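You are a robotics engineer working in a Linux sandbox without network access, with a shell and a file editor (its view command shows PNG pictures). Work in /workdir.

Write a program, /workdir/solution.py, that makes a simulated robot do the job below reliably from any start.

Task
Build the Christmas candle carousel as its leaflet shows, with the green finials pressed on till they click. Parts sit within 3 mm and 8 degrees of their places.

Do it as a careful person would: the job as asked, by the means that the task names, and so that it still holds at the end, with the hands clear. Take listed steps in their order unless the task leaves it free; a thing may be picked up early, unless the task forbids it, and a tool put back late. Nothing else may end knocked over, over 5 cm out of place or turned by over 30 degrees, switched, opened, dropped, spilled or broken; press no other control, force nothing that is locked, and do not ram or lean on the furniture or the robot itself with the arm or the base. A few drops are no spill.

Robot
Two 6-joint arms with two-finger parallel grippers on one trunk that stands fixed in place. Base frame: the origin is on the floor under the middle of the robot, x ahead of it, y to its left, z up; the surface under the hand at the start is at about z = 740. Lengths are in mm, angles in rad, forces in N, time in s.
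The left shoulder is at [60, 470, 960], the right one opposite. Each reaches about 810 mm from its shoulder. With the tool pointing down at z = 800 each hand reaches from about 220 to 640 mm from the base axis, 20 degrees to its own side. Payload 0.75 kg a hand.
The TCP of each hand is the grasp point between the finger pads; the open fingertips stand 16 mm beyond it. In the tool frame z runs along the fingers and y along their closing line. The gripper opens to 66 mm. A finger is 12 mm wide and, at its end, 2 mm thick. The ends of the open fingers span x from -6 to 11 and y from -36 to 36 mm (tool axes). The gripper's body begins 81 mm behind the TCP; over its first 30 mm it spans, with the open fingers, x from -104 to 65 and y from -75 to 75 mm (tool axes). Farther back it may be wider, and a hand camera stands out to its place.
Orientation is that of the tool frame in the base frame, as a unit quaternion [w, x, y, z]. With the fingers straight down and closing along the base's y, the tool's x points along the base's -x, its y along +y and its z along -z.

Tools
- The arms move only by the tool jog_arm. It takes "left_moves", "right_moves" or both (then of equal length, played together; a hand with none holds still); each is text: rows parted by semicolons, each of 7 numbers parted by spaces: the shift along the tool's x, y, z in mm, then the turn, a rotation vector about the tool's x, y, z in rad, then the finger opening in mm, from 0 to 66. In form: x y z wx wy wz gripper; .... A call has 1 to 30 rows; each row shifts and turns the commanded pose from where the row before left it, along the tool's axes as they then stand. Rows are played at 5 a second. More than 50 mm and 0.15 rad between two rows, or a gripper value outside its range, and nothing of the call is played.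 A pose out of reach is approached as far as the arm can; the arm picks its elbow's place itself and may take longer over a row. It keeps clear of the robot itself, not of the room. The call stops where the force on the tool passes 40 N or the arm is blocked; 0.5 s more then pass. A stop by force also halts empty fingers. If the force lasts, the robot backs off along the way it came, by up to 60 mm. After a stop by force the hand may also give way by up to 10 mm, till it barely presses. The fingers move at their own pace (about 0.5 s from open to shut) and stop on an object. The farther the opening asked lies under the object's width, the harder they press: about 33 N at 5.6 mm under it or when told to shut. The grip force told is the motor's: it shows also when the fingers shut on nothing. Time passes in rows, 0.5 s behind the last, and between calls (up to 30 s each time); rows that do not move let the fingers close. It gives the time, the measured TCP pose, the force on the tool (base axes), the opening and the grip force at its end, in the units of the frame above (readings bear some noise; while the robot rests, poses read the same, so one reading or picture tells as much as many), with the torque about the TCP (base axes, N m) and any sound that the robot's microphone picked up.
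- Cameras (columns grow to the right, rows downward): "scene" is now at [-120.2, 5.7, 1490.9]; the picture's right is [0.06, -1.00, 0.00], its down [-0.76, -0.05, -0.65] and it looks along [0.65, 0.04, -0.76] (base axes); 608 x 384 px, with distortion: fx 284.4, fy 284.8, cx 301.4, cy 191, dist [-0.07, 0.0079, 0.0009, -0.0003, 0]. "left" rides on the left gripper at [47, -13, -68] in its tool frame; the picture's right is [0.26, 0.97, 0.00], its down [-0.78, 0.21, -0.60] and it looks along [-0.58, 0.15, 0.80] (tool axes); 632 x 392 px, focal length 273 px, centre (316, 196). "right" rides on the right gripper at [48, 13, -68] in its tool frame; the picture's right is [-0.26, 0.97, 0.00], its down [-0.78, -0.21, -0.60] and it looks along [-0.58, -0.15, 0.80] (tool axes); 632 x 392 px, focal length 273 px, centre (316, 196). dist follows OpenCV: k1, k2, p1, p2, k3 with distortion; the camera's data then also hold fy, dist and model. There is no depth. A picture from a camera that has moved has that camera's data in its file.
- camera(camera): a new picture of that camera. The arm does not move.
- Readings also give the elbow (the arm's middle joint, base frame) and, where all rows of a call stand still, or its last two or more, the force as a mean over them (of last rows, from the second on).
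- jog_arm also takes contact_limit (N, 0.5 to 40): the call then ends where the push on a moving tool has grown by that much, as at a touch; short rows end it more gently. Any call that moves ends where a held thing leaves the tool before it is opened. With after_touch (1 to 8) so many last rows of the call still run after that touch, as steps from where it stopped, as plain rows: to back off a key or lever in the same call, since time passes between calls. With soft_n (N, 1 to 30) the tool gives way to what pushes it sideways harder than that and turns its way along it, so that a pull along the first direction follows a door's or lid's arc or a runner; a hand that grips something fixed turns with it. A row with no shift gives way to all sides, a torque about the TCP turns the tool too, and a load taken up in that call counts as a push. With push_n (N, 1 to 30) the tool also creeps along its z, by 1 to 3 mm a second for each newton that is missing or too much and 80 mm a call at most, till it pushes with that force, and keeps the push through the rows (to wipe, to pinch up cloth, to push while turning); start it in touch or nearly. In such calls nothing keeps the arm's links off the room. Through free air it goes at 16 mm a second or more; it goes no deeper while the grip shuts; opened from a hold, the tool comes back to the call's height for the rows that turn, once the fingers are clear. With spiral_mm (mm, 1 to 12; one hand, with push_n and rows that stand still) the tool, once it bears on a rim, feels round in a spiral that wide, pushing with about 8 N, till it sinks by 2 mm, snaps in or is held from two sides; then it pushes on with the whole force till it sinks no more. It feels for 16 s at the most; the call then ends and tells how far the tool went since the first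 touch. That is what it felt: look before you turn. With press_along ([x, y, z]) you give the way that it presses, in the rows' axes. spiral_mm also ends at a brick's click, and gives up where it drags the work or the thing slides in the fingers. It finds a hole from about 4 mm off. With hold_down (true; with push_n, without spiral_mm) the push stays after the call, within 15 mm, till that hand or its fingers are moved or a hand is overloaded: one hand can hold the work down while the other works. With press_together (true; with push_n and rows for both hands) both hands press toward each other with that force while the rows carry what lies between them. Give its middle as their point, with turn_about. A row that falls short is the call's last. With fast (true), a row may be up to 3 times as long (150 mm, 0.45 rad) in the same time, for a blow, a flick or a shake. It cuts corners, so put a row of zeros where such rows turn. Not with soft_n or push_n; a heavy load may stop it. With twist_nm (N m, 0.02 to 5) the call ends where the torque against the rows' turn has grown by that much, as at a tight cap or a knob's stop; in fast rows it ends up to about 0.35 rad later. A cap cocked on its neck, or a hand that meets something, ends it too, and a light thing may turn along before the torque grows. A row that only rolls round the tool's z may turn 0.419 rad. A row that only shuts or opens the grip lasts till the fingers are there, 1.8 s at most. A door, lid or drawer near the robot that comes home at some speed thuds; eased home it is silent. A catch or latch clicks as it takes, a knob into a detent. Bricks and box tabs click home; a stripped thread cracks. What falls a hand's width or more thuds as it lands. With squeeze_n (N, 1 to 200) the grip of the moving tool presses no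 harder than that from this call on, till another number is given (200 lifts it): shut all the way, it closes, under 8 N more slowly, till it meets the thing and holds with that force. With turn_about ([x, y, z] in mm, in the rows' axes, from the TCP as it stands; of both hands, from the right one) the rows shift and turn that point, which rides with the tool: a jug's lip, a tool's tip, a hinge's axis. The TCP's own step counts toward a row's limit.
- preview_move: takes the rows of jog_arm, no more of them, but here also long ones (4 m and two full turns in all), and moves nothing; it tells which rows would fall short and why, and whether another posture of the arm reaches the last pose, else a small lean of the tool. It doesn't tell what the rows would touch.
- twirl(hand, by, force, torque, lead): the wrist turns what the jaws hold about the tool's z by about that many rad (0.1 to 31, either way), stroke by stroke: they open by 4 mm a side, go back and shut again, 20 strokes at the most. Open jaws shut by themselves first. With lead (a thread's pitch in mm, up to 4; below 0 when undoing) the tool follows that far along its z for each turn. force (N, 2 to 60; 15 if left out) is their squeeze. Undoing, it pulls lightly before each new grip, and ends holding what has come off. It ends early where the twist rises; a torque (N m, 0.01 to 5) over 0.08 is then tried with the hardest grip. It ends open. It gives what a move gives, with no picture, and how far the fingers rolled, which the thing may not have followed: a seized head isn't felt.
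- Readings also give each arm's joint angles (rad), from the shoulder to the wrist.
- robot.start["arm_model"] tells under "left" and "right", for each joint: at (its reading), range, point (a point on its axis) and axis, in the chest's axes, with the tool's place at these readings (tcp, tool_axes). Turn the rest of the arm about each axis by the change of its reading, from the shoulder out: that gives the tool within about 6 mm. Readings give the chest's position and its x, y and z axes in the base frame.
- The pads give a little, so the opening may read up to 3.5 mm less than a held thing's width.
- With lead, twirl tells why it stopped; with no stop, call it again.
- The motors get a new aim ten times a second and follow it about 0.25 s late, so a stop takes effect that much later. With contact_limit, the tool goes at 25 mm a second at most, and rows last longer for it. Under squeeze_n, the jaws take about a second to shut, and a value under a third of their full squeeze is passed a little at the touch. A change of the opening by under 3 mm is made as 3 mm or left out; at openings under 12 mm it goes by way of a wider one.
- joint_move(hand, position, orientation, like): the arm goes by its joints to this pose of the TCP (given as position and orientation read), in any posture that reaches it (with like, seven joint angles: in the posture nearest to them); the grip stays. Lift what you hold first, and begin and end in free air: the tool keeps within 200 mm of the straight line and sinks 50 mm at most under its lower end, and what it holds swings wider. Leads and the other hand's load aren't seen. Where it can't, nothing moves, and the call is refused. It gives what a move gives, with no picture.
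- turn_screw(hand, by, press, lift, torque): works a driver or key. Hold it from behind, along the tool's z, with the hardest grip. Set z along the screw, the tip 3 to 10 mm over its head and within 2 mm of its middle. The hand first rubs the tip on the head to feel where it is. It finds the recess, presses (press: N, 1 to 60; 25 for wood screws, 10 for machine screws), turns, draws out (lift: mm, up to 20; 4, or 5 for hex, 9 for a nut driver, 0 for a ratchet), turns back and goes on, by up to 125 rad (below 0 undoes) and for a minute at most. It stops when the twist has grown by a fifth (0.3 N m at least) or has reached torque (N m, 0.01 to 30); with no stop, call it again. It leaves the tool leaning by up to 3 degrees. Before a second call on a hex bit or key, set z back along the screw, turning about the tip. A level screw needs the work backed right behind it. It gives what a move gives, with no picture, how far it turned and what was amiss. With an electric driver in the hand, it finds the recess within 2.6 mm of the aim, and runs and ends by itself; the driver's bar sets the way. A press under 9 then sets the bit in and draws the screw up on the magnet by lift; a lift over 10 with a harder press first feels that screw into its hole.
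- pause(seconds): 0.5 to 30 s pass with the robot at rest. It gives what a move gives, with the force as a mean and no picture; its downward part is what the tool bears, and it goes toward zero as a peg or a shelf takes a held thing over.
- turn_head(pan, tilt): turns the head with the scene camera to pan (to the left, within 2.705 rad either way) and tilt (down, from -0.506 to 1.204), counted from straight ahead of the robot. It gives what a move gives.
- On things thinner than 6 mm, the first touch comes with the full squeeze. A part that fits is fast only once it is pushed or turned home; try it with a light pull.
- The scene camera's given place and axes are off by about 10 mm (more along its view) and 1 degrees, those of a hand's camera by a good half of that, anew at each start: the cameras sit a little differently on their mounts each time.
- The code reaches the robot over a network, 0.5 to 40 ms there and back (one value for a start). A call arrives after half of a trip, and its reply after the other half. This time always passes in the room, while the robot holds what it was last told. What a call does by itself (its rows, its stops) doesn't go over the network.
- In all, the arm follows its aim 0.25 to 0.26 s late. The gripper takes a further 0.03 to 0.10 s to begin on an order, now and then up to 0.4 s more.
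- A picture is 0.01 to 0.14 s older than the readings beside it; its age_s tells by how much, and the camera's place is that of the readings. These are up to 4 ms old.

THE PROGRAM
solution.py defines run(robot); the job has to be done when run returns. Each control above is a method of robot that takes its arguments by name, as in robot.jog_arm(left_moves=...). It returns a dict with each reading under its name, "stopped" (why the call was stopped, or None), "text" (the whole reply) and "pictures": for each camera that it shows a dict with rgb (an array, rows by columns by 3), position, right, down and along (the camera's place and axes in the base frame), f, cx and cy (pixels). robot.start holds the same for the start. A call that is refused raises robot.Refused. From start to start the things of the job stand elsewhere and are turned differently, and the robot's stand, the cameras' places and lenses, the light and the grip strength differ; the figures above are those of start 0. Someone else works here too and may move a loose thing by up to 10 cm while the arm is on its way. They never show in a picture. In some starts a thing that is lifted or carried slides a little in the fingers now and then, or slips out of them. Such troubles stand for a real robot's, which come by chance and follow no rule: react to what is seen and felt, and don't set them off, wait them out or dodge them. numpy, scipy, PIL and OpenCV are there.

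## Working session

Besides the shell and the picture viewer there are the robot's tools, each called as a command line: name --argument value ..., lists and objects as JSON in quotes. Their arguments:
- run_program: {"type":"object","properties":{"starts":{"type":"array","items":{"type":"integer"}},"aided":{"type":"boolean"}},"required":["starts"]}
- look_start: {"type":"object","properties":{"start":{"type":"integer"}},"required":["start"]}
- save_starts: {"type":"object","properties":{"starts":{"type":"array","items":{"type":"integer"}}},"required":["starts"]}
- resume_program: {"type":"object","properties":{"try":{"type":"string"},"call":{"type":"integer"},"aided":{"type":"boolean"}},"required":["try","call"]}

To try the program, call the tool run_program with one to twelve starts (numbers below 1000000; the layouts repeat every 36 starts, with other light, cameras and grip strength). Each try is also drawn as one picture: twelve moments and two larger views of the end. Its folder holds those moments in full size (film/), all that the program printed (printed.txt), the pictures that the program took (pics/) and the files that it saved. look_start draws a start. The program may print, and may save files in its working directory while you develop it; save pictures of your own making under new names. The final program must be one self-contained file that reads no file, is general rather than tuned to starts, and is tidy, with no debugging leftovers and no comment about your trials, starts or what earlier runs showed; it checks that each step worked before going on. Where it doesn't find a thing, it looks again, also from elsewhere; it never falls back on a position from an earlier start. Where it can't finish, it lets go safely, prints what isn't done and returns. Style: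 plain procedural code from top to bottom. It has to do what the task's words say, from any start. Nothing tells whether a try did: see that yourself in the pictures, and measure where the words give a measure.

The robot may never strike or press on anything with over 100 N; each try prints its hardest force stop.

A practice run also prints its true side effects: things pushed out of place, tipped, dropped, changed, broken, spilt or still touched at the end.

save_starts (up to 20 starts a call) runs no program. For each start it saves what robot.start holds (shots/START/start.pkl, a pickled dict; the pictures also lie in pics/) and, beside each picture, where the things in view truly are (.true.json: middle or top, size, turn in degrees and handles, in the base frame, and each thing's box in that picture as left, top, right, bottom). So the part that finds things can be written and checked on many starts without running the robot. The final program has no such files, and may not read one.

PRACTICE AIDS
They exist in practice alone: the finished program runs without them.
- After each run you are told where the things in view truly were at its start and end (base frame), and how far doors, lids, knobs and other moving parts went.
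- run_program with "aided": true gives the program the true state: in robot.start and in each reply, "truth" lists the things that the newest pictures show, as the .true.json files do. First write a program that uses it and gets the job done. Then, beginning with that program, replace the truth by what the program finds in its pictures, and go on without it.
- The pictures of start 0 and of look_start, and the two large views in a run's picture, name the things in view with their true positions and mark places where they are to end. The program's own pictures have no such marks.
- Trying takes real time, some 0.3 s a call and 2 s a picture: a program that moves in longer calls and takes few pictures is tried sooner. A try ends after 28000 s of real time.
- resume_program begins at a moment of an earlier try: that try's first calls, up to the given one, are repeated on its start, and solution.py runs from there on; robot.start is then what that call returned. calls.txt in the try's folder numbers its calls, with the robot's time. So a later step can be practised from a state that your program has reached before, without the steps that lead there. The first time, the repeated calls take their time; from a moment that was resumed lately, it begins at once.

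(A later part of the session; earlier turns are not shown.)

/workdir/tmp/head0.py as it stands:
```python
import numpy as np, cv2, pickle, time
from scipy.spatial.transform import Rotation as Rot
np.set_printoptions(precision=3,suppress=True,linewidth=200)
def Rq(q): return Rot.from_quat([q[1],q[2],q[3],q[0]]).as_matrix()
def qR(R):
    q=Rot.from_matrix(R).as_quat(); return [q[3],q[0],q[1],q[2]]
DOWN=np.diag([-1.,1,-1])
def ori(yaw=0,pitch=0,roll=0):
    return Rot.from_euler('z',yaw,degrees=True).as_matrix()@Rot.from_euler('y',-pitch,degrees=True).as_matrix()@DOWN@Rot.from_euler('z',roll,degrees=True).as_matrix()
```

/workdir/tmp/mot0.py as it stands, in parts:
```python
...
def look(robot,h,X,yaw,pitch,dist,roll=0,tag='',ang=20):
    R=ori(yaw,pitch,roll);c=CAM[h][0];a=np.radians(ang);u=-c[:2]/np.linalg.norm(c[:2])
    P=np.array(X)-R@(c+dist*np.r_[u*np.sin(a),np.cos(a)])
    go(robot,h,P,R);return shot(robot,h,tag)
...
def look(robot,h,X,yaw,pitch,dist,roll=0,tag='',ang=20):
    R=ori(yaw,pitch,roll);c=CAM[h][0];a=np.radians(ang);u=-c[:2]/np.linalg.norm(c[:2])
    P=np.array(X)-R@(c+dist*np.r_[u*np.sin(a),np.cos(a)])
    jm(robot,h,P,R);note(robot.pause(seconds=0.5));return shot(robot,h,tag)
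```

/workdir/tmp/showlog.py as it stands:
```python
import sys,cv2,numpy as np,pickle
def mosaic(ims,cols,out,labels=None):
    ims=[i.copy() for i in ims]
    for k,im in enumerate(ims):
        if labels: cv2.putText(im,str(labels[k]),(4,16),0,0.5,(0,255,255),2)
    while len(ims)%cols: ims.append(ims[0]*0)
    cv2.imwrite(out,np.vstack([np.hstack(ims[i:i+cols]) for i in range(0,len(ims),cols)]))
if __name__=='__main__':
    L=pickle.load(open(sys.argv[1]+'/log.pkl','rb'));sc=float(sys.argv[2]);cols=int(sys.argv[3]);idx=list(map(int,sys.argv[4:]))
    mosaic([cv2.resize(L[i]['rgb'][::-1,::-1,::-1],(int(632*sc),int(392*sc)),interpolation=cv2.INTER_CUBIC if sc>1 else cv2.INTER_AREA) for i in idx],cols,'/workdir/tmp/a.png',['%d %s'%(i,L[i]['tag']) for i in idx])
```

View /workdir/tmp/a.png

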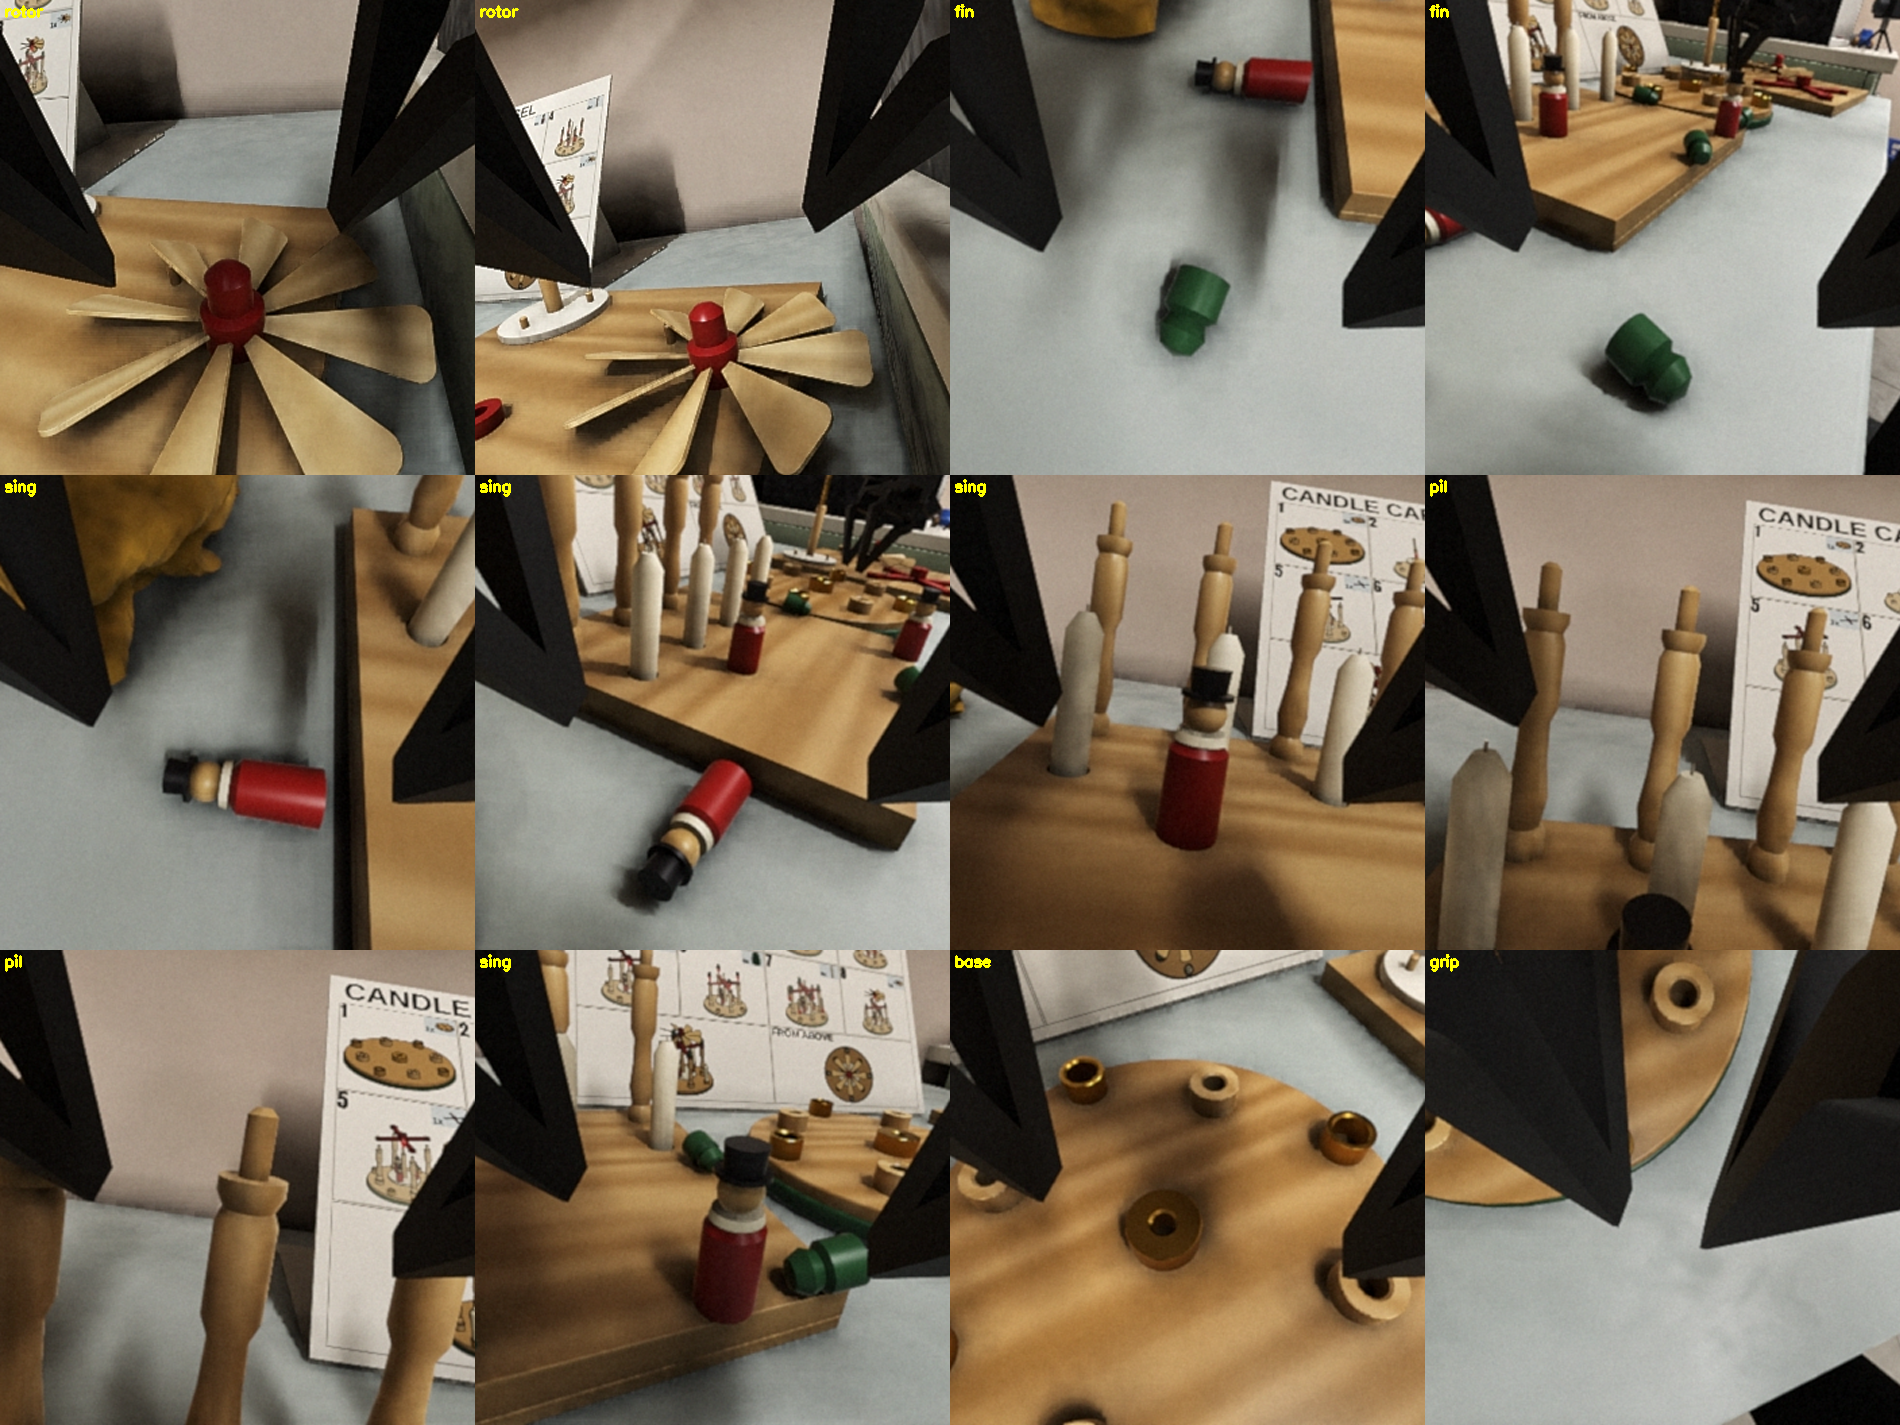

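```bash
cd /workdir; python3 - <<'E'
import sys;sys.path.insert(0,'tmp')
from showlog import *
from head0 import *
import json
S=set();ims=[]
for s in range(36):
    d=pickle.load(open(f'shots/{s}/start.pkl','rb'))
    if s<8: print(s,[(c,p['rgb'].shape[:2],p['f'],p['cx'],p['cy'],'dist' in p) for c,p in d['pictures'].items()],d['left_position'],d['right_position'])
    for h in('left','right'):
        p=d['pictures'][h];R=Rq(d[h+'_orientation']);S.add((p['rgb'].shape,'dist' in p))
        if s<2: print(R.T@(p['position']-d[h+'_position']),(R.T@np.c_[p['right'],p['down'],p['along']]).T.ravel())
    p=d['pictures']['scene']
    X,Y=np.meshgrid(np.arange(700,230,-2.),np.arange(600,-20,-2.),indexing='ij')
    W=np.stack([X,Y,X*0+755],-1).reshape(-1,3)
    R=np.array([p['right'],p['down'],p['along']])
    uv=cv2.projectPoints((W-p['position'])@R.T,np.zeros(3),np.zeros(3),np.array([[p['f'],0,p['cx']],[0,p['fy'],p['cy']],[0,0,1]]),p['dist'])[0].reshape(X.shape+(2,)).astype(np.float32)
    ims.append(cv2.remap(p['rgb'][:,:,::-1],uv,None,cv2.INTER_CUBIC))
print(S)
mosaic(ims,6,'tmp/a.png',list(range(36)))
E
```

```text
0 [('scene', (384, 608), 284.4, 301.4, 191.0, True), ('right', (392, 632), 273.4, 316.0, 196.0, False), ('left', (392, 632), 273.4, 316.0, 196.0, False)] [281.0, 420.2, 1060.5] [353.7, 8.0, 953.6]
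[ 48.604 -11.93  -67.258] [ 0.257  0.967  0.001 -0.776  0.207 -0.596 -0.576  0.152  0.803]
[ 49.219  12.943 -68.096] [-0.256  0.967  0.001 -0.776 -0.205 -0.596 -0.576 -0.153  0.803]
1 [('scene', (384, 608), 297.2, 301.4, 191.0, True), ('right', (392, 632), 273.4, 316.0, 196.0, False), ('left', (392, 632), 273.4, 316.0, 196.0, False)] [364.7, 396.1, 1044.3] [353.3, 16.4, 953.4]
[ 48.685 -11.962 -67.144] [ 0.256  0.967 -0.    -0.776  0.205 -0.597 -0.576  0.153  0.803]
[ 48.947  12.942 -68.299] [-0.257  0.966  0.    -0.776 -0.206 -0.596 -0.576 -0.153  0.803]
2 [('scene', (384, 608), 345.7, 301.4, 191.0, True), ('right', (392, 632), 273.4, 316.0, 196.0, False), ('left', (392, 632), 273.4, 316.0, 196.0, False)] [405.1, 391.0, 993.9] [353.3, 9.8, 953.6]
3 [('scene', (384, 608), 299.0, 301.4, 191.0, True), ('right', (392, 632), 273.4, 316.0, 196.0, False), ('left', (392, 632), 273.4, 316.0, 196.0, False)] [350.4, 228.1, 1064.9] [351.0, -43.2, 996.9]
4 [('scene', (384, 608), 320.3, 301.4, 191.0, True), ('right', (392, 632), 273.4, 316.0, 196.0, False), ('left', (392, 632), 273.4, 316.0, 196.0, False)] [330.1, 256.7, 1032.8] [337.3, -107.2, 1003.1]
5 [('scene', (384, 608), 311.6, 301.4, 191.0, True), ('right', (392, 632), 273.4, 316.0, 196.0, False), ('left', (392, 632), 273.4, 316.0, 196.0, False)] [435.6, 360.3, 1042.6] [349.8, -53.5, 992.8]
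6 [('scene', (384, 608), 343.0, 301.4, 191.0, True), ('right', (392, 632), 273.4, 316.0, 196.0, False), ('left', (392, 632), 273.4, 316.0, 196.0, False)] [335.5, 359.5, 1046.8] [288.3, 20.2, 954.0]
7 [('scene', (384, 608), 279.5, 301.4, 191.0, True), ('right', (392, 632), 273.4, 316.0, 196.0, False), ('left', (392, 632), 273.4, 316.0, 196.0, False)] [431.6, 246.8, 1000.4] [337.3, -107.8, 1005.2]
{((392, 632, 3), False)}
```

View /workdir/tmp/a.png

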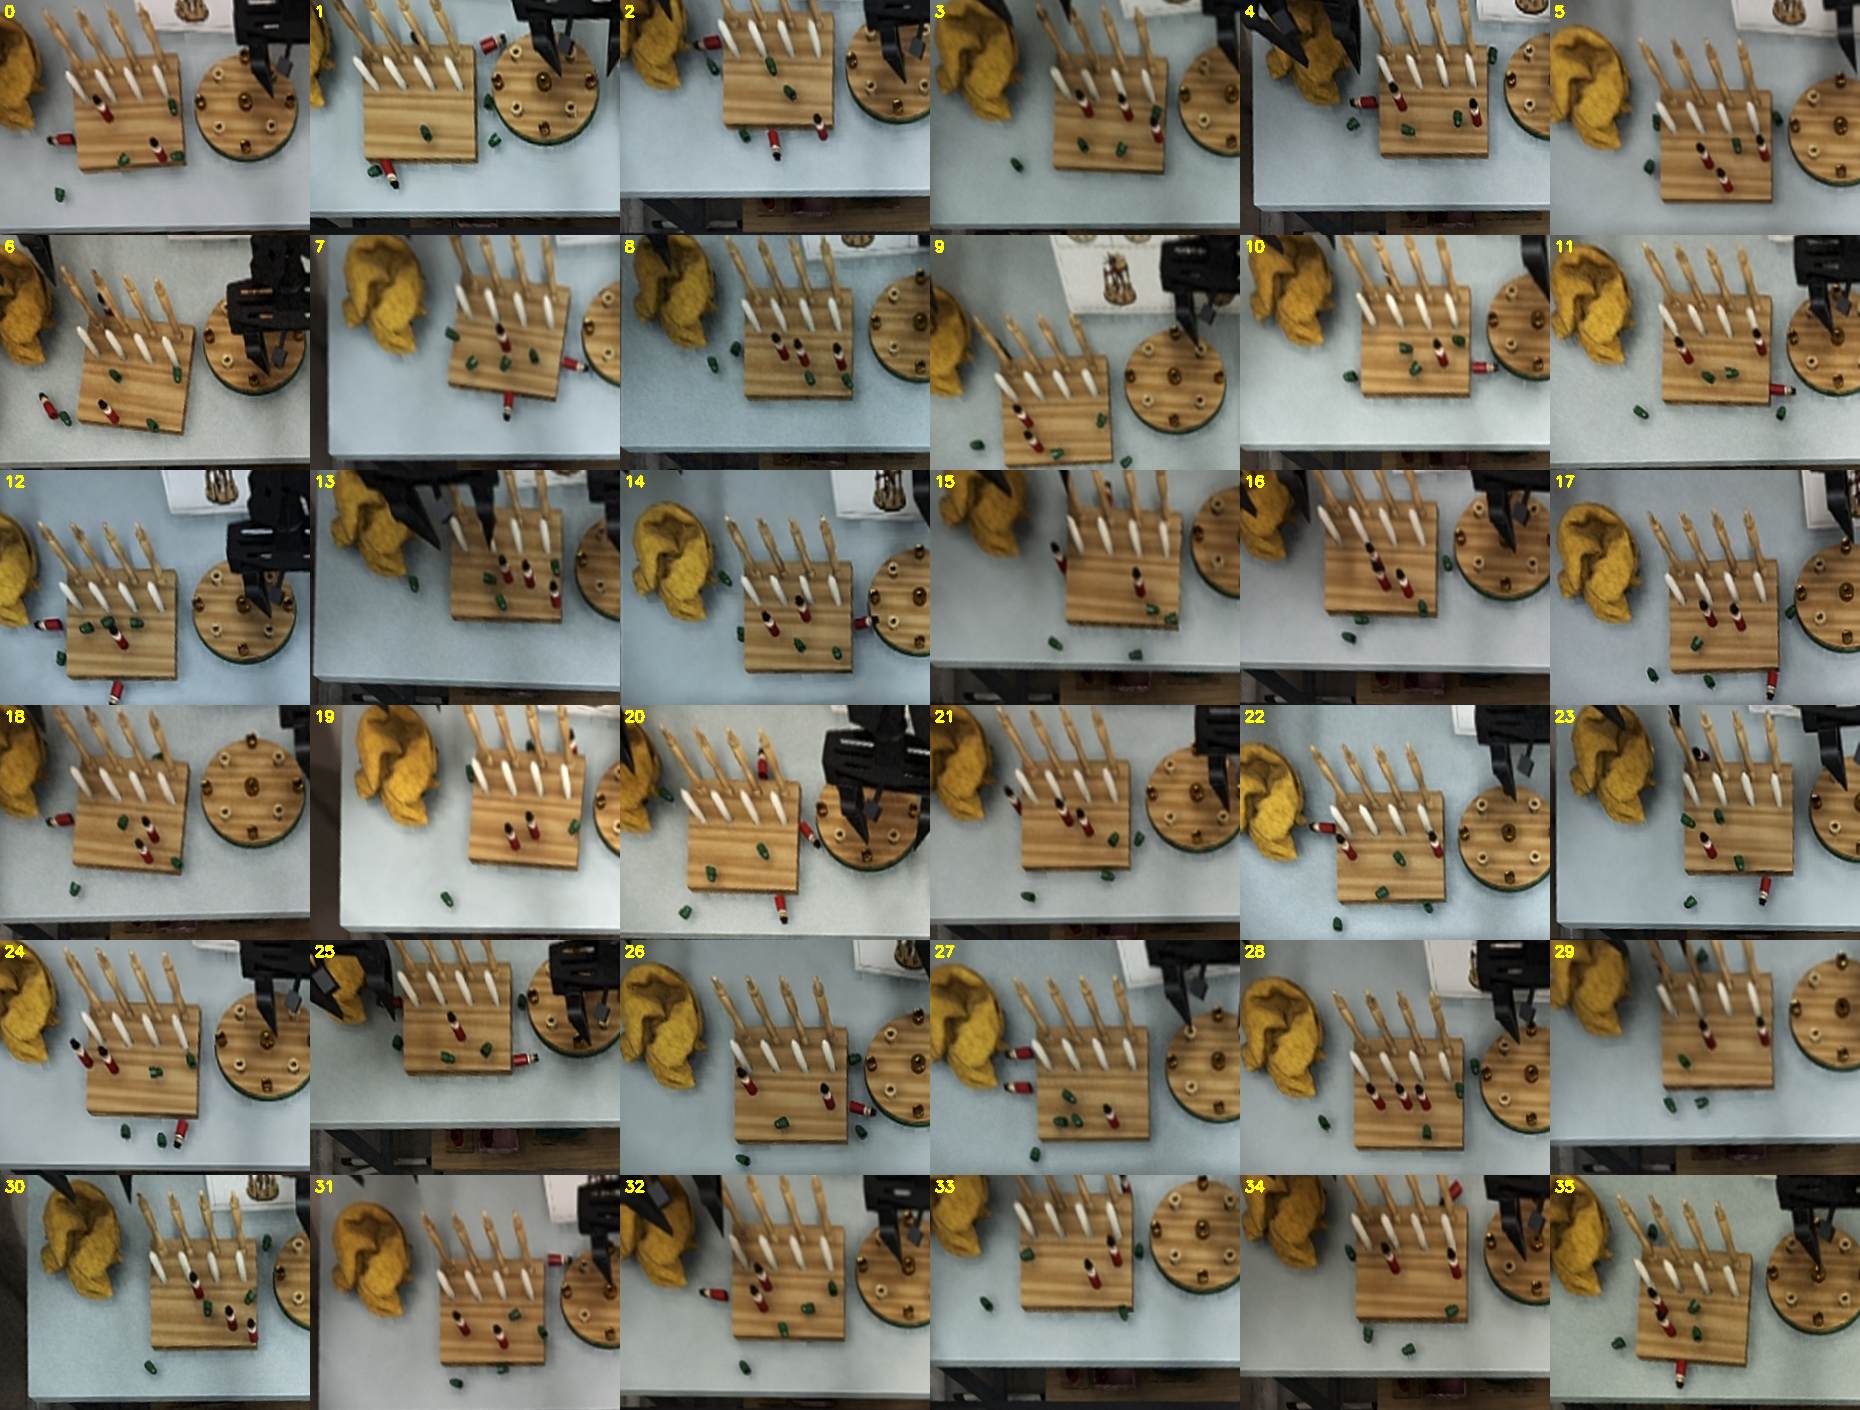

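```bash
mkdir -p /workdir/src /workdir/dev; cd /workdir; cat > src/a_geom.py <<'E'
import cv2
import numpy as np
from scipy import ndimage
from scipy.optimize import least_squares


# ---------------------------------------------------------------- poses

def unit(v):
    v = np.asarray(v, float)
    return v / np.maximum(np.linalg.norm(v, axis=-1, keepdims=True), 1e-12)


def turn(vector):
    return cv2.Rodrigues(np.asarray(vector, float))[0]


def turn_vector(R):
    return cv2.Rodrigues(np.ascontiguousarray(R))[0].ravel()


def rx(a):
    c, s = np.cos(a), np.sin(a)
    return np.array([[1, 0, 0], [0, c, -s], [0, s, c]])


def ry(a):
    c, s = np.cos(a), np.sin(a)
    return np.array([[c, 0, s], [0, 1, 0], [-s, 0, c]])


def rz(a):
    c, s = np.cos(a), np.sin(a)
    return np.array([[c, -s, 0], [s, c, 0], [0, 0, 1]])


def pose(position=(0, 0, 0), R=None):
    T = np.eye(4)
    T[:3, 3] = position
    if R is not None:
        T[:3, :3] = R
    return T


def inverse(T):
    return pose(-T[:3, :3].T @ T[:3, 3], T[:3, :3].T)


def apply(T, points):
    return np.asarray(points, float) @ T[:3, :3].T + T[:3, 3]


def shifted(T, by):
    return pose(by) @ T


def twist(x):
    return pose(x[:3], turn(x[3:]))


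def between(A, B):
    """Shift and turn, in the axes of A, that lead from pose A to pose B."""
    D = inverse(A) @ B
    return np.r_[D[:3, 3], turn_vector(D[:3, :3])]


def along_axis(position, axis):
    """A pose whose z is the given axis and whose y is level."""
    z = unit(axis)
    y = unit([-z[1], z[0], 0]) if abs(z[2]) < 0.99999 else np.array([0.0, 1, 0])
    x = unit(np.cross(y, z))
    return pose(position, np.c_[x, np.cross(z, x), z])


def angle(a, b):
    return np.degrees(np.arccos(np.clip(unit(a) @ unit(b), -1, 1)))


def wrap(a):
    return (a + np.pi) % (2 * np.pi) - np.pi

E
cat > src/c_vision.py <<'E'

# ---------------------------------------------------------------- fitting shapes to pictures

def node(T, shape=None, parent=None, **more):
    """A thing or a camera: its pose T counts from its parent's."""
    return dict(T=T, shape=shape, parent=parent, **more)


def world(item):
    return item['T'] if item['parent'] is None else world(item['parent']) @ item['T']


def lineage(item):
    return [] if item is None else [item] + lineage(item['parent'])


def project(view, points):
    """Pixels of points given in the camera's axes."""
    return points[..., :2] / np.maximum(points[..., 2:], 1.0) * view['f'] + view['centre']


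def sight(view, pixels):
    """Directions, in the camera's axes, in which pixels look."""
    flat = (np.asarray(pixels, float) - view['centre']) / view['f']
    return unit(np.concatenate([flat, np.ones(flat.shape[:-1] + (1,))], -1))


def lookup(image, pixels, outside=0):
    """Values of an image at a 2-d array of pixels."""
    return cv2.remap(image, pixels.astype(np.float32), None, cv2.INTER_LINEAR,
                     borderMode=cv2.BORDER_CONSTANT, borderValue=(outside,) * 4)


def cast(shape, eye, rays):
    """Distance and colour of what rays from the eye meet first, all in the shape's axes."""
    depth = np.full(len(rays), np.inf)
    colour = np.full(len(rays), UNKNOWN)
    if len(shape['cones']):
        x, y, r0, z0, r1, z1, paint = shape['cones'].T
        middle = np.c_[x, y, (z0 + z1) / 2] - eye
        reach = np.maximum(r0, r1) ** 2 + (z1 - z0) ** 2 / 4
        i, j = np.nonzero((middle ** 2).sum(1) - (rays @ middle.T) ** 2 < reach)
        d, slope = rays[i], ((r1 - r0) / (z1 - z0))[j]
        ex, ey, er = eye[0] - x[j], eye[1] - y[j], r0[j] + slope * (eye[2] - z0[j])
        a = d[:, 0] ** 2 + d[:, 1] ** 2 - (slope * d[:, 2]) ** 2 + 1e-14
        b = ex * d[:, 0] + ey * d[:, 1] - er * slope * d[:, 2]
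        square = b * b - a * (ex * ex + ey * ey - er * er)
        t = (np.sqrt(np.abs(square)) * [[-1], [1]] - b) / a
        share = (eye[2] + t * d[:, 2] - z0[j]) / (z1 - z0)[j]
        t = np.where((square > 0) & (share >= 0) & (share <= 1) & (t > 0), t, np.inf).min(0)
        order = np.argsort(-t)[np.isinf(t).sum():]
        depth[i[order]], colour[i[order]] = t[order], paint[j[order]]
    for T, half, paint in shape['boxes']:
        d = rays @ T[:3, :3] + 1e-12
        t = (np.array([-half, half])[:, None] - apply(inverse(T), eye)) / d
        enter, leave = t.min(0).max(1), t.max(0).min(1)
        hit = (enter < leave) & (enter > 0) & (enter < depth)
        depth[hit], colour[hit] = enter[hit], paint
    return depth, colour


def cast_all(view, things, rays):
    """Distance, colour and number of the thing that each of a camera's rays meets first."""
    depth = np.full(len(rays), np.inf)
    colour, owner = np.full(len(rays), UNKNOWN), np.full(len(rays), -1)
    camera = world(view)
    for number, thing in enumerate(things):
        T = inverse(world(thing)) @ camera
        local = rays @ T[:3, :3].T
        middle = thing['shape']['middle'] - T[:3, 3]
        near = np.nonzero(middle @ middle - (local @ middle) ** 2 < thing['shape']['reach'] ** 2)[0]
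        if len(near):
            t, paint = cast(thing['shape'], T[:3, 3], local[near])
            first = t < depth[near]
            depth[near[first]], colour[near[first]], owner[near[first]] = t[first], paint[first], number
    return depth, colour, owner


def spread(counts):
    """For runs of the given lengths: each member's run, and its place from 0 to 1 in that run."""
    run = np.repeat(np.arange(len(counts)), counts)
    return run, (np.arange(len(run)) - (np.cumsum(counts) - counts)[run] + 0.5) / counts[run]


def outline(shape, eye, spacing):
    """Points and tangents on all lines of a shape that may show as edges from the eye."""
    lines = shape['lines']
    if len(shape['cones']):
        x, y, r0, z0, r1, z1 = shape['cones'].T[:6]
        cosine = (r0 + (r1 - r0) / (z1 - z0) * (eye[2] - z0)) / (np.hypot(eye[0] - x, eye[1] - y) + 1e-9)
        grazed = (np.abs(cosine) < 1) & (z1 > z0 + 0.1)
        for sign in (-1, 1):
            a = np.arctan2(eye[1] - y, eye[0] - x) + sign * np.arccos(np.clip(cosine, -1, 1))
            c, s = np.cos(a), np.sin(a)
            lines = np.r_[lines, np.c_[x + r0 * c, y + r0 * s, z0, x + r1 * c, y + r1 * s, z1][grazed]]
    span = lines[:, 3:] - lines[:, :3]
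    run, share = spread(np.round(np.linalg.norm(span, axis=1) / spacing).astype(int))
    points, tangents = lines[run, :3] + span[run] * share[:, None], unit(span[run])
    run, share = spread(np.round(2 * np.pi * shape['rims'][:, 2] / spacing).astype(int))
    x, y, r, z, out0, up0, out1, up1, sharp = shape['rims'][run].T
    c, s = np.cos(2 * np.pi * share), np.sin(2 * np.pi * share)
    out, up = (eye[0] - x) * c + (eye[1] - y) * s - r, eye[2] - z
    front0, front1 = out0 * out + up0 * up > 0, out1 * out + up1 * up > 0
    shows = np.where(sharp > 0, front0 | front1, front0 != front1)
    return (np.r_[points, np.c_[x + r * c, y + r * s, z][shows]],
            np.r_[tangents, np.c_[-s, c, 0 * c][shows]])


def edges_of(view, thing, scene, gap=3.0):
    """The edge points of a thing that a view should show, with the colours on both sides."""
    T = inverse(world(view)) @ world(thing)
    eye = inverse(T)[:3, 3]
    distance = max(np.linalg.norm(thing['shape']['middle'] - eye), 70)
    local, tangents = outline(thing['shape'], eye, gap * distance / view['f'])
    points = apply(T, local)
    pixels = project(view, points)
    keep = (points[:, 2] > 25) & in_sight(view, pixels)
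    local, points, pixels = local[keep], points[keep], pixels[keep]
    normals = unit(project(view, points + tangents[keep] @ T[:3, :3].T * 0.05) - pixels)[:, ::-1] * [1, -1]
    depth, colour, owner = cast_all(view, scene, sight(view, np.r_[pixels - normals, pixels + normals]))
    distance = np.linalg.norm(points, axis=1)
    behind, colour = depth.reshape(2, -1) - distance, colour.reshape(2, -1)
    own = owner.reshape(2, -1) == [other is thing for other in scene].index(True)
    slack = 3 + distance / 60
    keep = (behind.min(0) > -slack) & (own & (np.abs(behind) < slack)).any(0)
    crease = (colour[0] == colour[1]) & (behind.max(0) < slack)
    return dict(local=local[keep], normals=normals[keep], colours=colour.T[keep], crease=crease[keep])


def in_sight(view, pixels):
    height, width = view['free'].shape
    u, v = np.round(np.clip(pixels, -1, 1e4)).astype(int).T
    return view['free'][np.clip(v, 0, height - 1), np.clip(u, 0, width - 1)].T


def edge_strength(change, colours):
    """How well colour changes across edges (edges by places by rgb) agree with the expected colours."""
    size = np.linalg.norm(change, axis=-1)
    expected = EDGE_SIGN[colours[:, 0], colours[:, 1]]
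    signed = np.einsum('npc,nc->np', change, expected)
    return np.where(expected.any(1)[:, None], np.clip(signed, 0, size), size)


def find_edges(view, edges, pixels, reach):
    """How far along its normal each edge point's match lies, and how distinct it is."""
    steps = np.arange(-reach - 1, reach + 1.01, 0.5)
    places = pixels[:, None] + edges['normals'][:, None] * steps[:, None]
    profile = cv2.remap(view['smooth'], places.astype(np.float32), None, cv2.INTER_CUBIC)
    change = (profile[:, 2:] - profile[:, :-2]) / (profile.mean((1, 2), keepdims=True) + 25)
    strength = edge_strength(change, edges['colours'])
    before, here, after = strength[:, :-2], strength[:, 1:-1], strength[:, 2:]
    steps = steps[2:-2]
    merit = np.where((here >= before) & (here > after), np.sqrt(here) * np.exp(-0.7 * (steps / reach) ** 2), 0)
    best = (np.arange(len(pixels)), merit.argmax(1))
    bend = np.minimum(before[best] - 2 * here[best] + after[best], -1e-9)
    offset = steps[best[1]] + np.clip(0.25 * (before[best] - after[best]) / bend, -0.25, 0.25)
    return offset, np.clip((here[best] - 0.03) / 0.12, 0, 1) * (merit[best] > 0)


def fit(views, things, free, scene=(), reaches=(6, 4, 3, 2, 2)):
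    """Moves the free nodes, given as (node, spread of shift and turn in its own axes), till
    the edges of the things lie on those in the views. Notes in each thing which share of
    its edges was found, and returns the covariance of the free poses."""
    scene = list(things) + [other for other in scene if not any(other is thing for thing in things)]
    priors = [item['T'].copy() for item, _ in free]
    stiffness = np.zeros((6 * len(free),) * 2)
    for k, (_, sigma) in enumerate(free):
        sigma = np.asarray(sigma, float)
        stiffness[6 * k:6 * k + 6, 6 * k:6 * k + 6] = np.linalg.inv(sigma if sigma.ndim == 2 else np.diag(sigma ** 2))
    normal = stiffness
    for reach in reaches:
        matches = []
        for view in views:
            for thing in things:
                edges = edges_of(view, thing, scene, 4.0 if reach > 3 else 2.5)
                if len(edges['local']):
                    pixels = project(view, apply(inverse(world(view)) @ world(thing), edges['local']))
                    offset, weight = find_edges(view, edges, pixels, reach)
                    matches.append((view, thing, edges, (pixels * edges['normals']).sum(1) + offset, weight))
        for softness in (0.6, 0.35, 0.25):
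            for thing in things:
                thing.update(edge_count=0, edge_hits=0.0, share=0.0)
            normal = stiffness.copy()
            pull = -stiffness @ np.concatenate([between(prior, item['T']) for prior, (item, _) in zip(priors, free)])
            for view, thing, edges, found, weight in matches:
                to_camera = inverse(world(view))
                points = apply(to_camera @ world(thing), edges['local'])
                n = edges['normals']
                miss = found - (project(view, points) * n).sum(1)
                slope = np.c_[n, -(n * points[:, :2]).sum(1) / points[:, 2]] * view['f'] / points[:, 2:]
                rows = np.zeros((len(n), len(pull)))
                for k, (item, _) in enumerate(free):
                    sign = any(item is a for a in lineage(thing)) - any(item is a for a in lineage(view))
                    if sign:
                        T = to_camera @ world(item)
                        rows[:, 6 * k:6 * k + 3] = sign * slope @ T[:3, :3]
                        rows[:, 6 * k + 3:6 * k + 6] = sign * np.cross(points - T[:3, 3], slope) @ T[:3, :3]
                worth = np.where(edges['crease'], 0.4, 1.0)
                trust = worth * weight / (1 + (miss / (softness * reach)) ** 2) / EDGE_NOISE ** 2
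                normal += rows.T @ (rows * trust[:, None])
                pull += rows.T @ (trust * miss)
                thing['edge_count'] += worth.sum()
                thing['edge_hits'] += (worth * np.minimum(2 * weight, 1) * (np.abs(miss) < 1)).sum()
                thing['share'] = thing['edge_hits'] / thing['edge_count']
            step = np.linalg.solve(normal, pull)
            for k, (item, _) in enumerate(free):
                item['T'] = item['T'] @ twist(step[6 * k:6 * k + 6])
    return np.linalg.inv(normal)


def edge_scores(view, edges, pixels):
    """Mean distinctness of edges at other places (edges by places by 2)."""
    n = edges['normals'].astype(np.float32)[:, None]
    change = lookup(view['across'], pixels) * n[..., :1] + lookup(view['downward'], pixels) * n[..., 1:]
    worth = np.where(edges['crease'], 0.4, 1.0)
    return worth @ np.minimum(edge_strength(change, edges['colours']) / 0.12, 1) / worth.sum()


def best_shift(view, things, scene, reach):
    """The shift in the picture that best lays the things' edges on those seen, and its score."""
    scene = list(things) + [other for other in scene if not any(other is thing for thing in things)]
    steps = np.arange(-reach, reach + 0.1, 1.5)
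    shifts = np.stack(np.meshgrid(steps, steps), -1).reshape(-1, 2)
    total, count = np.zeros(len(shifts)), 0
    for thing in things:
        edges = edges_of(view, thing, scene, 5.0)
        if len(edges['local']):
            pixels = project(view, apply(inverse(world(view)) @ world(thing), edges['local']))
            total += len(pixels) * edge_scores(view, edges, pixels[:, None] + shifts)
            count += len(pixels)
    total = total / max(count, 1) - 0.03 * (shifts ** 2).sum(1) / reach ** 2
    return shifts[total.argmax()], total.max()


def make_view(rgb, f, centre, T, parent=None):
    """A picture with its camera, prepared for the search for edges."""
    image = rgb.astype(np.float32)
    soft = cv2.GaussianBlur(image, (0, 0), 1.2)
    level = cv2.GaussianBlur(image.mean(2), (0, 0), 3)[..., None] + 25
    free = np.zeros(rgb.shape[:2], bool)
    free[4:-4, 4:-4] = True
    return node(T, None, parent, f=f, centre=np.array(centre, float), free=free,
                smooth=cv2.GaussianBlur(image, (0, 0), 0.7),
                across=cv2.Sobel(soft, cv2.CV_32F, 1, 0) / 8 / level,
                downward=cv2.Sobel(soft, cv2.CV_32F, 0, 1) / 8 / level)

E
cat > src/b_shapes.py <<'E'

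# ---------------------------------------------------------------- shapes of the parts

UNKNOWN, WOOD, BRASS, RED, GREEN, WHITE, BLACK, GREY = range(8)
EDGE_NOISE = 1.0


def edge_signs():
    """For two colours: the rgb weights that grow from the first to the second, or zeros if none do."""
    redness, greenness = np.array([1.5, -2.5, 0.5]), np.array([-2.2, 2.2, -0.6])
    warmth, light = np.array([1.5, 0.3, -2.0]), np.array([0.7, 0.7, 0.7])
    signs = np.zeros((8, 8, 3), np.float32)
    for others, colour, sign in (((WOOD, BRASS, GREEN, WHITE, BLACK, GREY, UNKNOWN), RED, redness),
                                 ((WOOD, BRASS, WHITE, GREY, UNKNOWN), GREEN, greenness),
                                 ((WHITE, GREY), WOOD, warmth), ((WHITE, GREY), BRASS, warmth),
                                 ((WOOD, WHITE, GREY), BLACK, -light)):
        for other in others:
            signs[other, colour], signs[colour, other] = sign, -sign
    return signs


EDGE_SIGN = edge_signs()


def make_shape(lathes=(), boxes=()):
    """A shape of upright turned pieces and boxes. A piece is (x, y, profile); its profile runs
    upward on the outside in rows (radius, height), with a colour where a new one begins."""
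    cones, rims, lines, corners = [], [], [], []
    for x, y, profile in lathes:
        paint, last = UNKNOWN, None
        for low, high in zip(profile, profile[1:]):
            (r0, z0), (r1, z1) = low[:2], high[:2]
            paint = low[2] if len(low) > 2 else paint
            facing = unit([z1 - z0, r0 - r1])
            cones.append((x, y, r0, z0, r1, z1 if abs(z1 - z0) > 0.02 else z0 + 0.02, paint))
            if last is not None:
                rims.append((x, y, r0, z0, *last, *facing, len(low) > 2 or last @ facing < 0.6))
            last = facing
            corners += [(x - r1, y - r1, z1), (x + r1, y + r1, z1)]
    signs = np.array([(a, b, c) for a in (-1, 1) for b in (-1, 1) for c in (-1, 1)])
    for T, half, _ in boxes:
        points = apply(T, signs * half)
        lines += [np.r_[points[i], points[i + step]] for i in range(8) for step in (1, 2, 4) if not i & step]
        corners += list(points)
    low, high = np.min(corners, 0), np.max(corners, 0)
    return dict(cones=np.reshape(cones, (-1, 7)), rims=np.reshape(rims, (-1, 9)), lines=np.reshape(lines, (-1, 6)),
                boxes=[(T, np.array(half, float), paint) for T, half, paint in boxes],
                middle=(low + high) / 2, reach=np.linalg.norm(high - low) / 2)


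def ring(radius, count, first=0.0):
    a = np.radians(first) + np.arange(count) * 2 * np.pi / count
    return np.c_[np.cos(a), np.sin(a)] * radius

E
cat > dev/common.py <<'E'
import sys,pickle,glob,os,time
sys.path.insert(0,'/workdir/tmp')
for f in ('a_geom','b_shapes','c_vision'): exec(open(f'/workdir/src/{f}.py').read())
np.set_printoptions(precision=2,suppress=True,linewidth=200)
from showlog import mosaic
def vw(p):
    v=make_view(p['rgb'],p['f'],(p['cx']-.5,p['cy']-.5),pose(p['position'],turn(turn_vector(np.c_[p['right'],p['down'],p['along']]))))
    g=cv2.GaussianBlur(p['rgb'],(0,0),1.5).astype(int)
    dark=((g.max(2)<60)&(g.max(2)-g.min(2)<14)).astype(np.uint8)
    dark=cv2.morphologyEx(dark,cv2.MORPH_OPEN,np.ones((5,5)))
    n,lab,st,_=cv2.connectedComponentsWithStats(dark)
    m=np.isin(lab,[i for i in range(1,n) if st[i,4]>8000]).astype(np.uint8)
    v['free']&=cv2.dilate(m,np.ones((13,13)))==0
    v['rgb']=p['rgb'];v['p']=p
    return v
def draw(v,things,scene=(),sc=2,box=None,flip=True):
    rgb=v['rgb'] if 'rgb' in v else np.clip(v['smooth'],0,255).astype(np.uint8)
    scene=list(things)+[o for o in scene if not any(o is t for t in things)]
    PX=[]
    for t in things:
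        e=edges_of(v,t,scene,2.5)
        PX.append((project(v,apply(inverse(world(v))@world(t),e['local'])),e['crease']))
    if box=='auto':
        a=np.concatenate([p for p,_ in PX]);c=(a.min(0)+a.max(0))/2;r=(a.max(0)-a.min(0)).max()/2+8
        x0,y0=c-r;size=(sc,sc);sc=sc/(2*r)
    elif box is not None: x0,y0=box[:2];size=(int(box[2]*sc),int(box[3]*sc))
    else: x0=y0=0;size=(int(rgb.shape[1]*sc),int(rgb.shape[0]*sc))
    im=cv2.warpAffine(rgb[:,:,::-1],np.array([[sc,0,-x0*sc],[0,sc,-y0*sc]],float),size,flags=cv2.INTER_CUBIC)
    for px,cr in PX:
        for p,c in zip(px,cr): cv2.circle(im,tuple(int(round(k)) for k in (p-[x0,y0])*sc),1,(255,255,0) if c else (0,255,0),-1)
    return im[::-1,::-1].copy() if flip else im
def aim(v,things,scene,reach):
    s,sc=best_shift(v,things,scene,reach)
    c=apply(inverse(world(v))@world(things[0]),things[0]['shape']['middle']);a=unit(c);b=sight(v,project(v,c)+s)
    v['T']=v['T']@pose(R=turn(np.cross(b,a)));return sc
TABLE=node(pose([500,100,730]),make_shape(boxes=[(pose(),(400,600,10),GREY)]))
def shapefit(make,x,groups,iters=6,prior=1.0,reach=2.5,verbose=True):
    """groups: list of (view,thing,scene,node,sigma); one free node per group. Joint fit of shape numbers."""
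    names=list(x);val=np.array([x[k] for k in names],float);v0=val.copy()
    from scipy.spatial import cKDTree
    for it in range(iters):
        sh=make(dict(zip(names,val)));alts=[make(dict(zip(names,val+0.05*np.eye(len(val))[k]))) for k in range(len(val))]
        H=np.eye(len(val))/prior**2;g=-(val-v0)/prior**2;rs=[]
        for v,t,scene,nd,sig in groups:
            t['shape']=sh
            fit([v],[t],[(nd,sig)],scene,reaches=(reach,))
            e=edges_of(v,t,[t]+list(scene),2.0);T=inverse(world(v))@world(t);P=apply(T,e['local']);px=project(v,P)
            off,w=find_edges(v,e,px,reach);w=w/(1+(off/0.6)**2);n=e['normals'];rs.append(t['share'])
            slope=np.c_[n,-(n*P[:,:2]).sum(1)/P[:,2]]*v['f']/P[:,2:]
            Tn=inverse(world(v))@world(nd);Jp=np.c_[slope@Tn[:3,:3],np.cross(P-Tn[:3,3],slope)@Tn[:3,:3]]
            eye=inverse(T)[:3,3];J=[]
            def dis(s):
                q,tg=outline(s,eye,0.3);i=cKDTree(q).query(e['local'])[1];d=q[i]-e['local'];d-=tg[i]*(d*tg[i]).sum(1)[:,None];return ((d@T[:3,:3].T)*slope).sum(1)
            d0=dis(sh)
            for s in alts: J.append(np.clip((dis(s)-d0)/0.05,-8,8))
            J=np.array(J).T;A=Jp.T@(Jp*w[:,None])+np.diag(1/np.array(sig,float)**2);B=Jp.T@(J*w[:,None])
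            H+=J.T@(J*w[:,None])-B.T@np.linalg.solve(A,B);g+=J.T@(w*off)-B.T@np.linalg.solve(A,Jp.T@(w*off))
        val+=np.linalg.solve(H,g)
    if verbose: print({k:round(float(a),2) for k,a in zip(names,val)},'share',np.round(rs,2))
    for gr in groups: gr[1]['shape']=make(dict(zip(names,val)))
    return dict(zip(names,val))
E
cat > dev/g_base.py <<'E'
from common import *
def mk(x):
    L=[(0,0,[(0,0,GREEN),(x['Rg'],0),(x['Rg'],x['hg']),(x['R'],x['hg'],WOOD),(x['R'],x['h']),(0,x['h'])])]
    L+=[(0,0,[(x['rb'],x['h']-1,BRASS),(x['rb'],x['hb']),(x['rbi'],x['hb']),(x['rbi'],x['h'])])]
    L+=[(a,b,[(x['rs'],x['h']-1,WOOD),(x['rs'],x['hs']),(x['rsi'],x['hs']),(x['rsi'],x['h'])]) for a,b in ring(75,4,45)]
    L+=[(a,b,[(x['rc'],x['h']-1,BRASS),(x['rc'],x['hc']),(x['rci'],x['hc']),(x['rci'],x['h'])]) for a,b in ring(x['Rc'],4)]
    return make_shape(L)
x=dict(Rg=105,hg=8,R=104,h=18,rb=12,hb=32,rbi=4,rs=10,hs=30,rsi=5,rc=10,hc=30,rci=8,Rc=92)
if __name__=='__main__':
    L=[p for p in pickle.load(open('/workdir/runs/008_start0/log.pkl','rb')) if p['tag']=='base']
    base=node(pose([492,110,740],rz(np.radians(3))),mk(x))
    ims=[]
    for p in [L[i] for i in (0,2,4,8)]:
        v=vw(p);T0=v['T'].copy();t=time.time()
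        sc=aim(v,[base],[TABLE],45);t1=time.time()
        fit([v],[base],[(v,[15,15,15,.1,.1,.1])],[TABLE],reaches=(10,8,6,4,3,2))
        print(sc,base['share'],between(T0,v['T']),t1-t,time.time()-t1)
        ims.append(draw(v,[base],[TABLE],700,'auto'))
    mosaic(ims,2,'/workdir/tmp/a.png')
E
cd dev; python3 g_base.py
```

```text
0.5500853262428318 0.5369334716919183 [-15.15  -0.22 -11.34  -0.02   0.03  -0.01] 0.08785104751586914 0.018564701080322266
0.4010606856260093 0.4184922765524532 [-7.66 11.95 -7.26  0.05  0.01  0.03] 0.10563254356384277 0.023697614669799805
0.5700746765923318 0.542533073597898 [-1.25  1.15 10.03  0.03  0.04  0.01] 0.054136037826538086 0.02080702781677246
0.48586914416207944 0.4468881206165225 [ 4.86 -5.07  7.43  0.    0.02  0.01] 0.054912567138671875 0.020381450653076172
```

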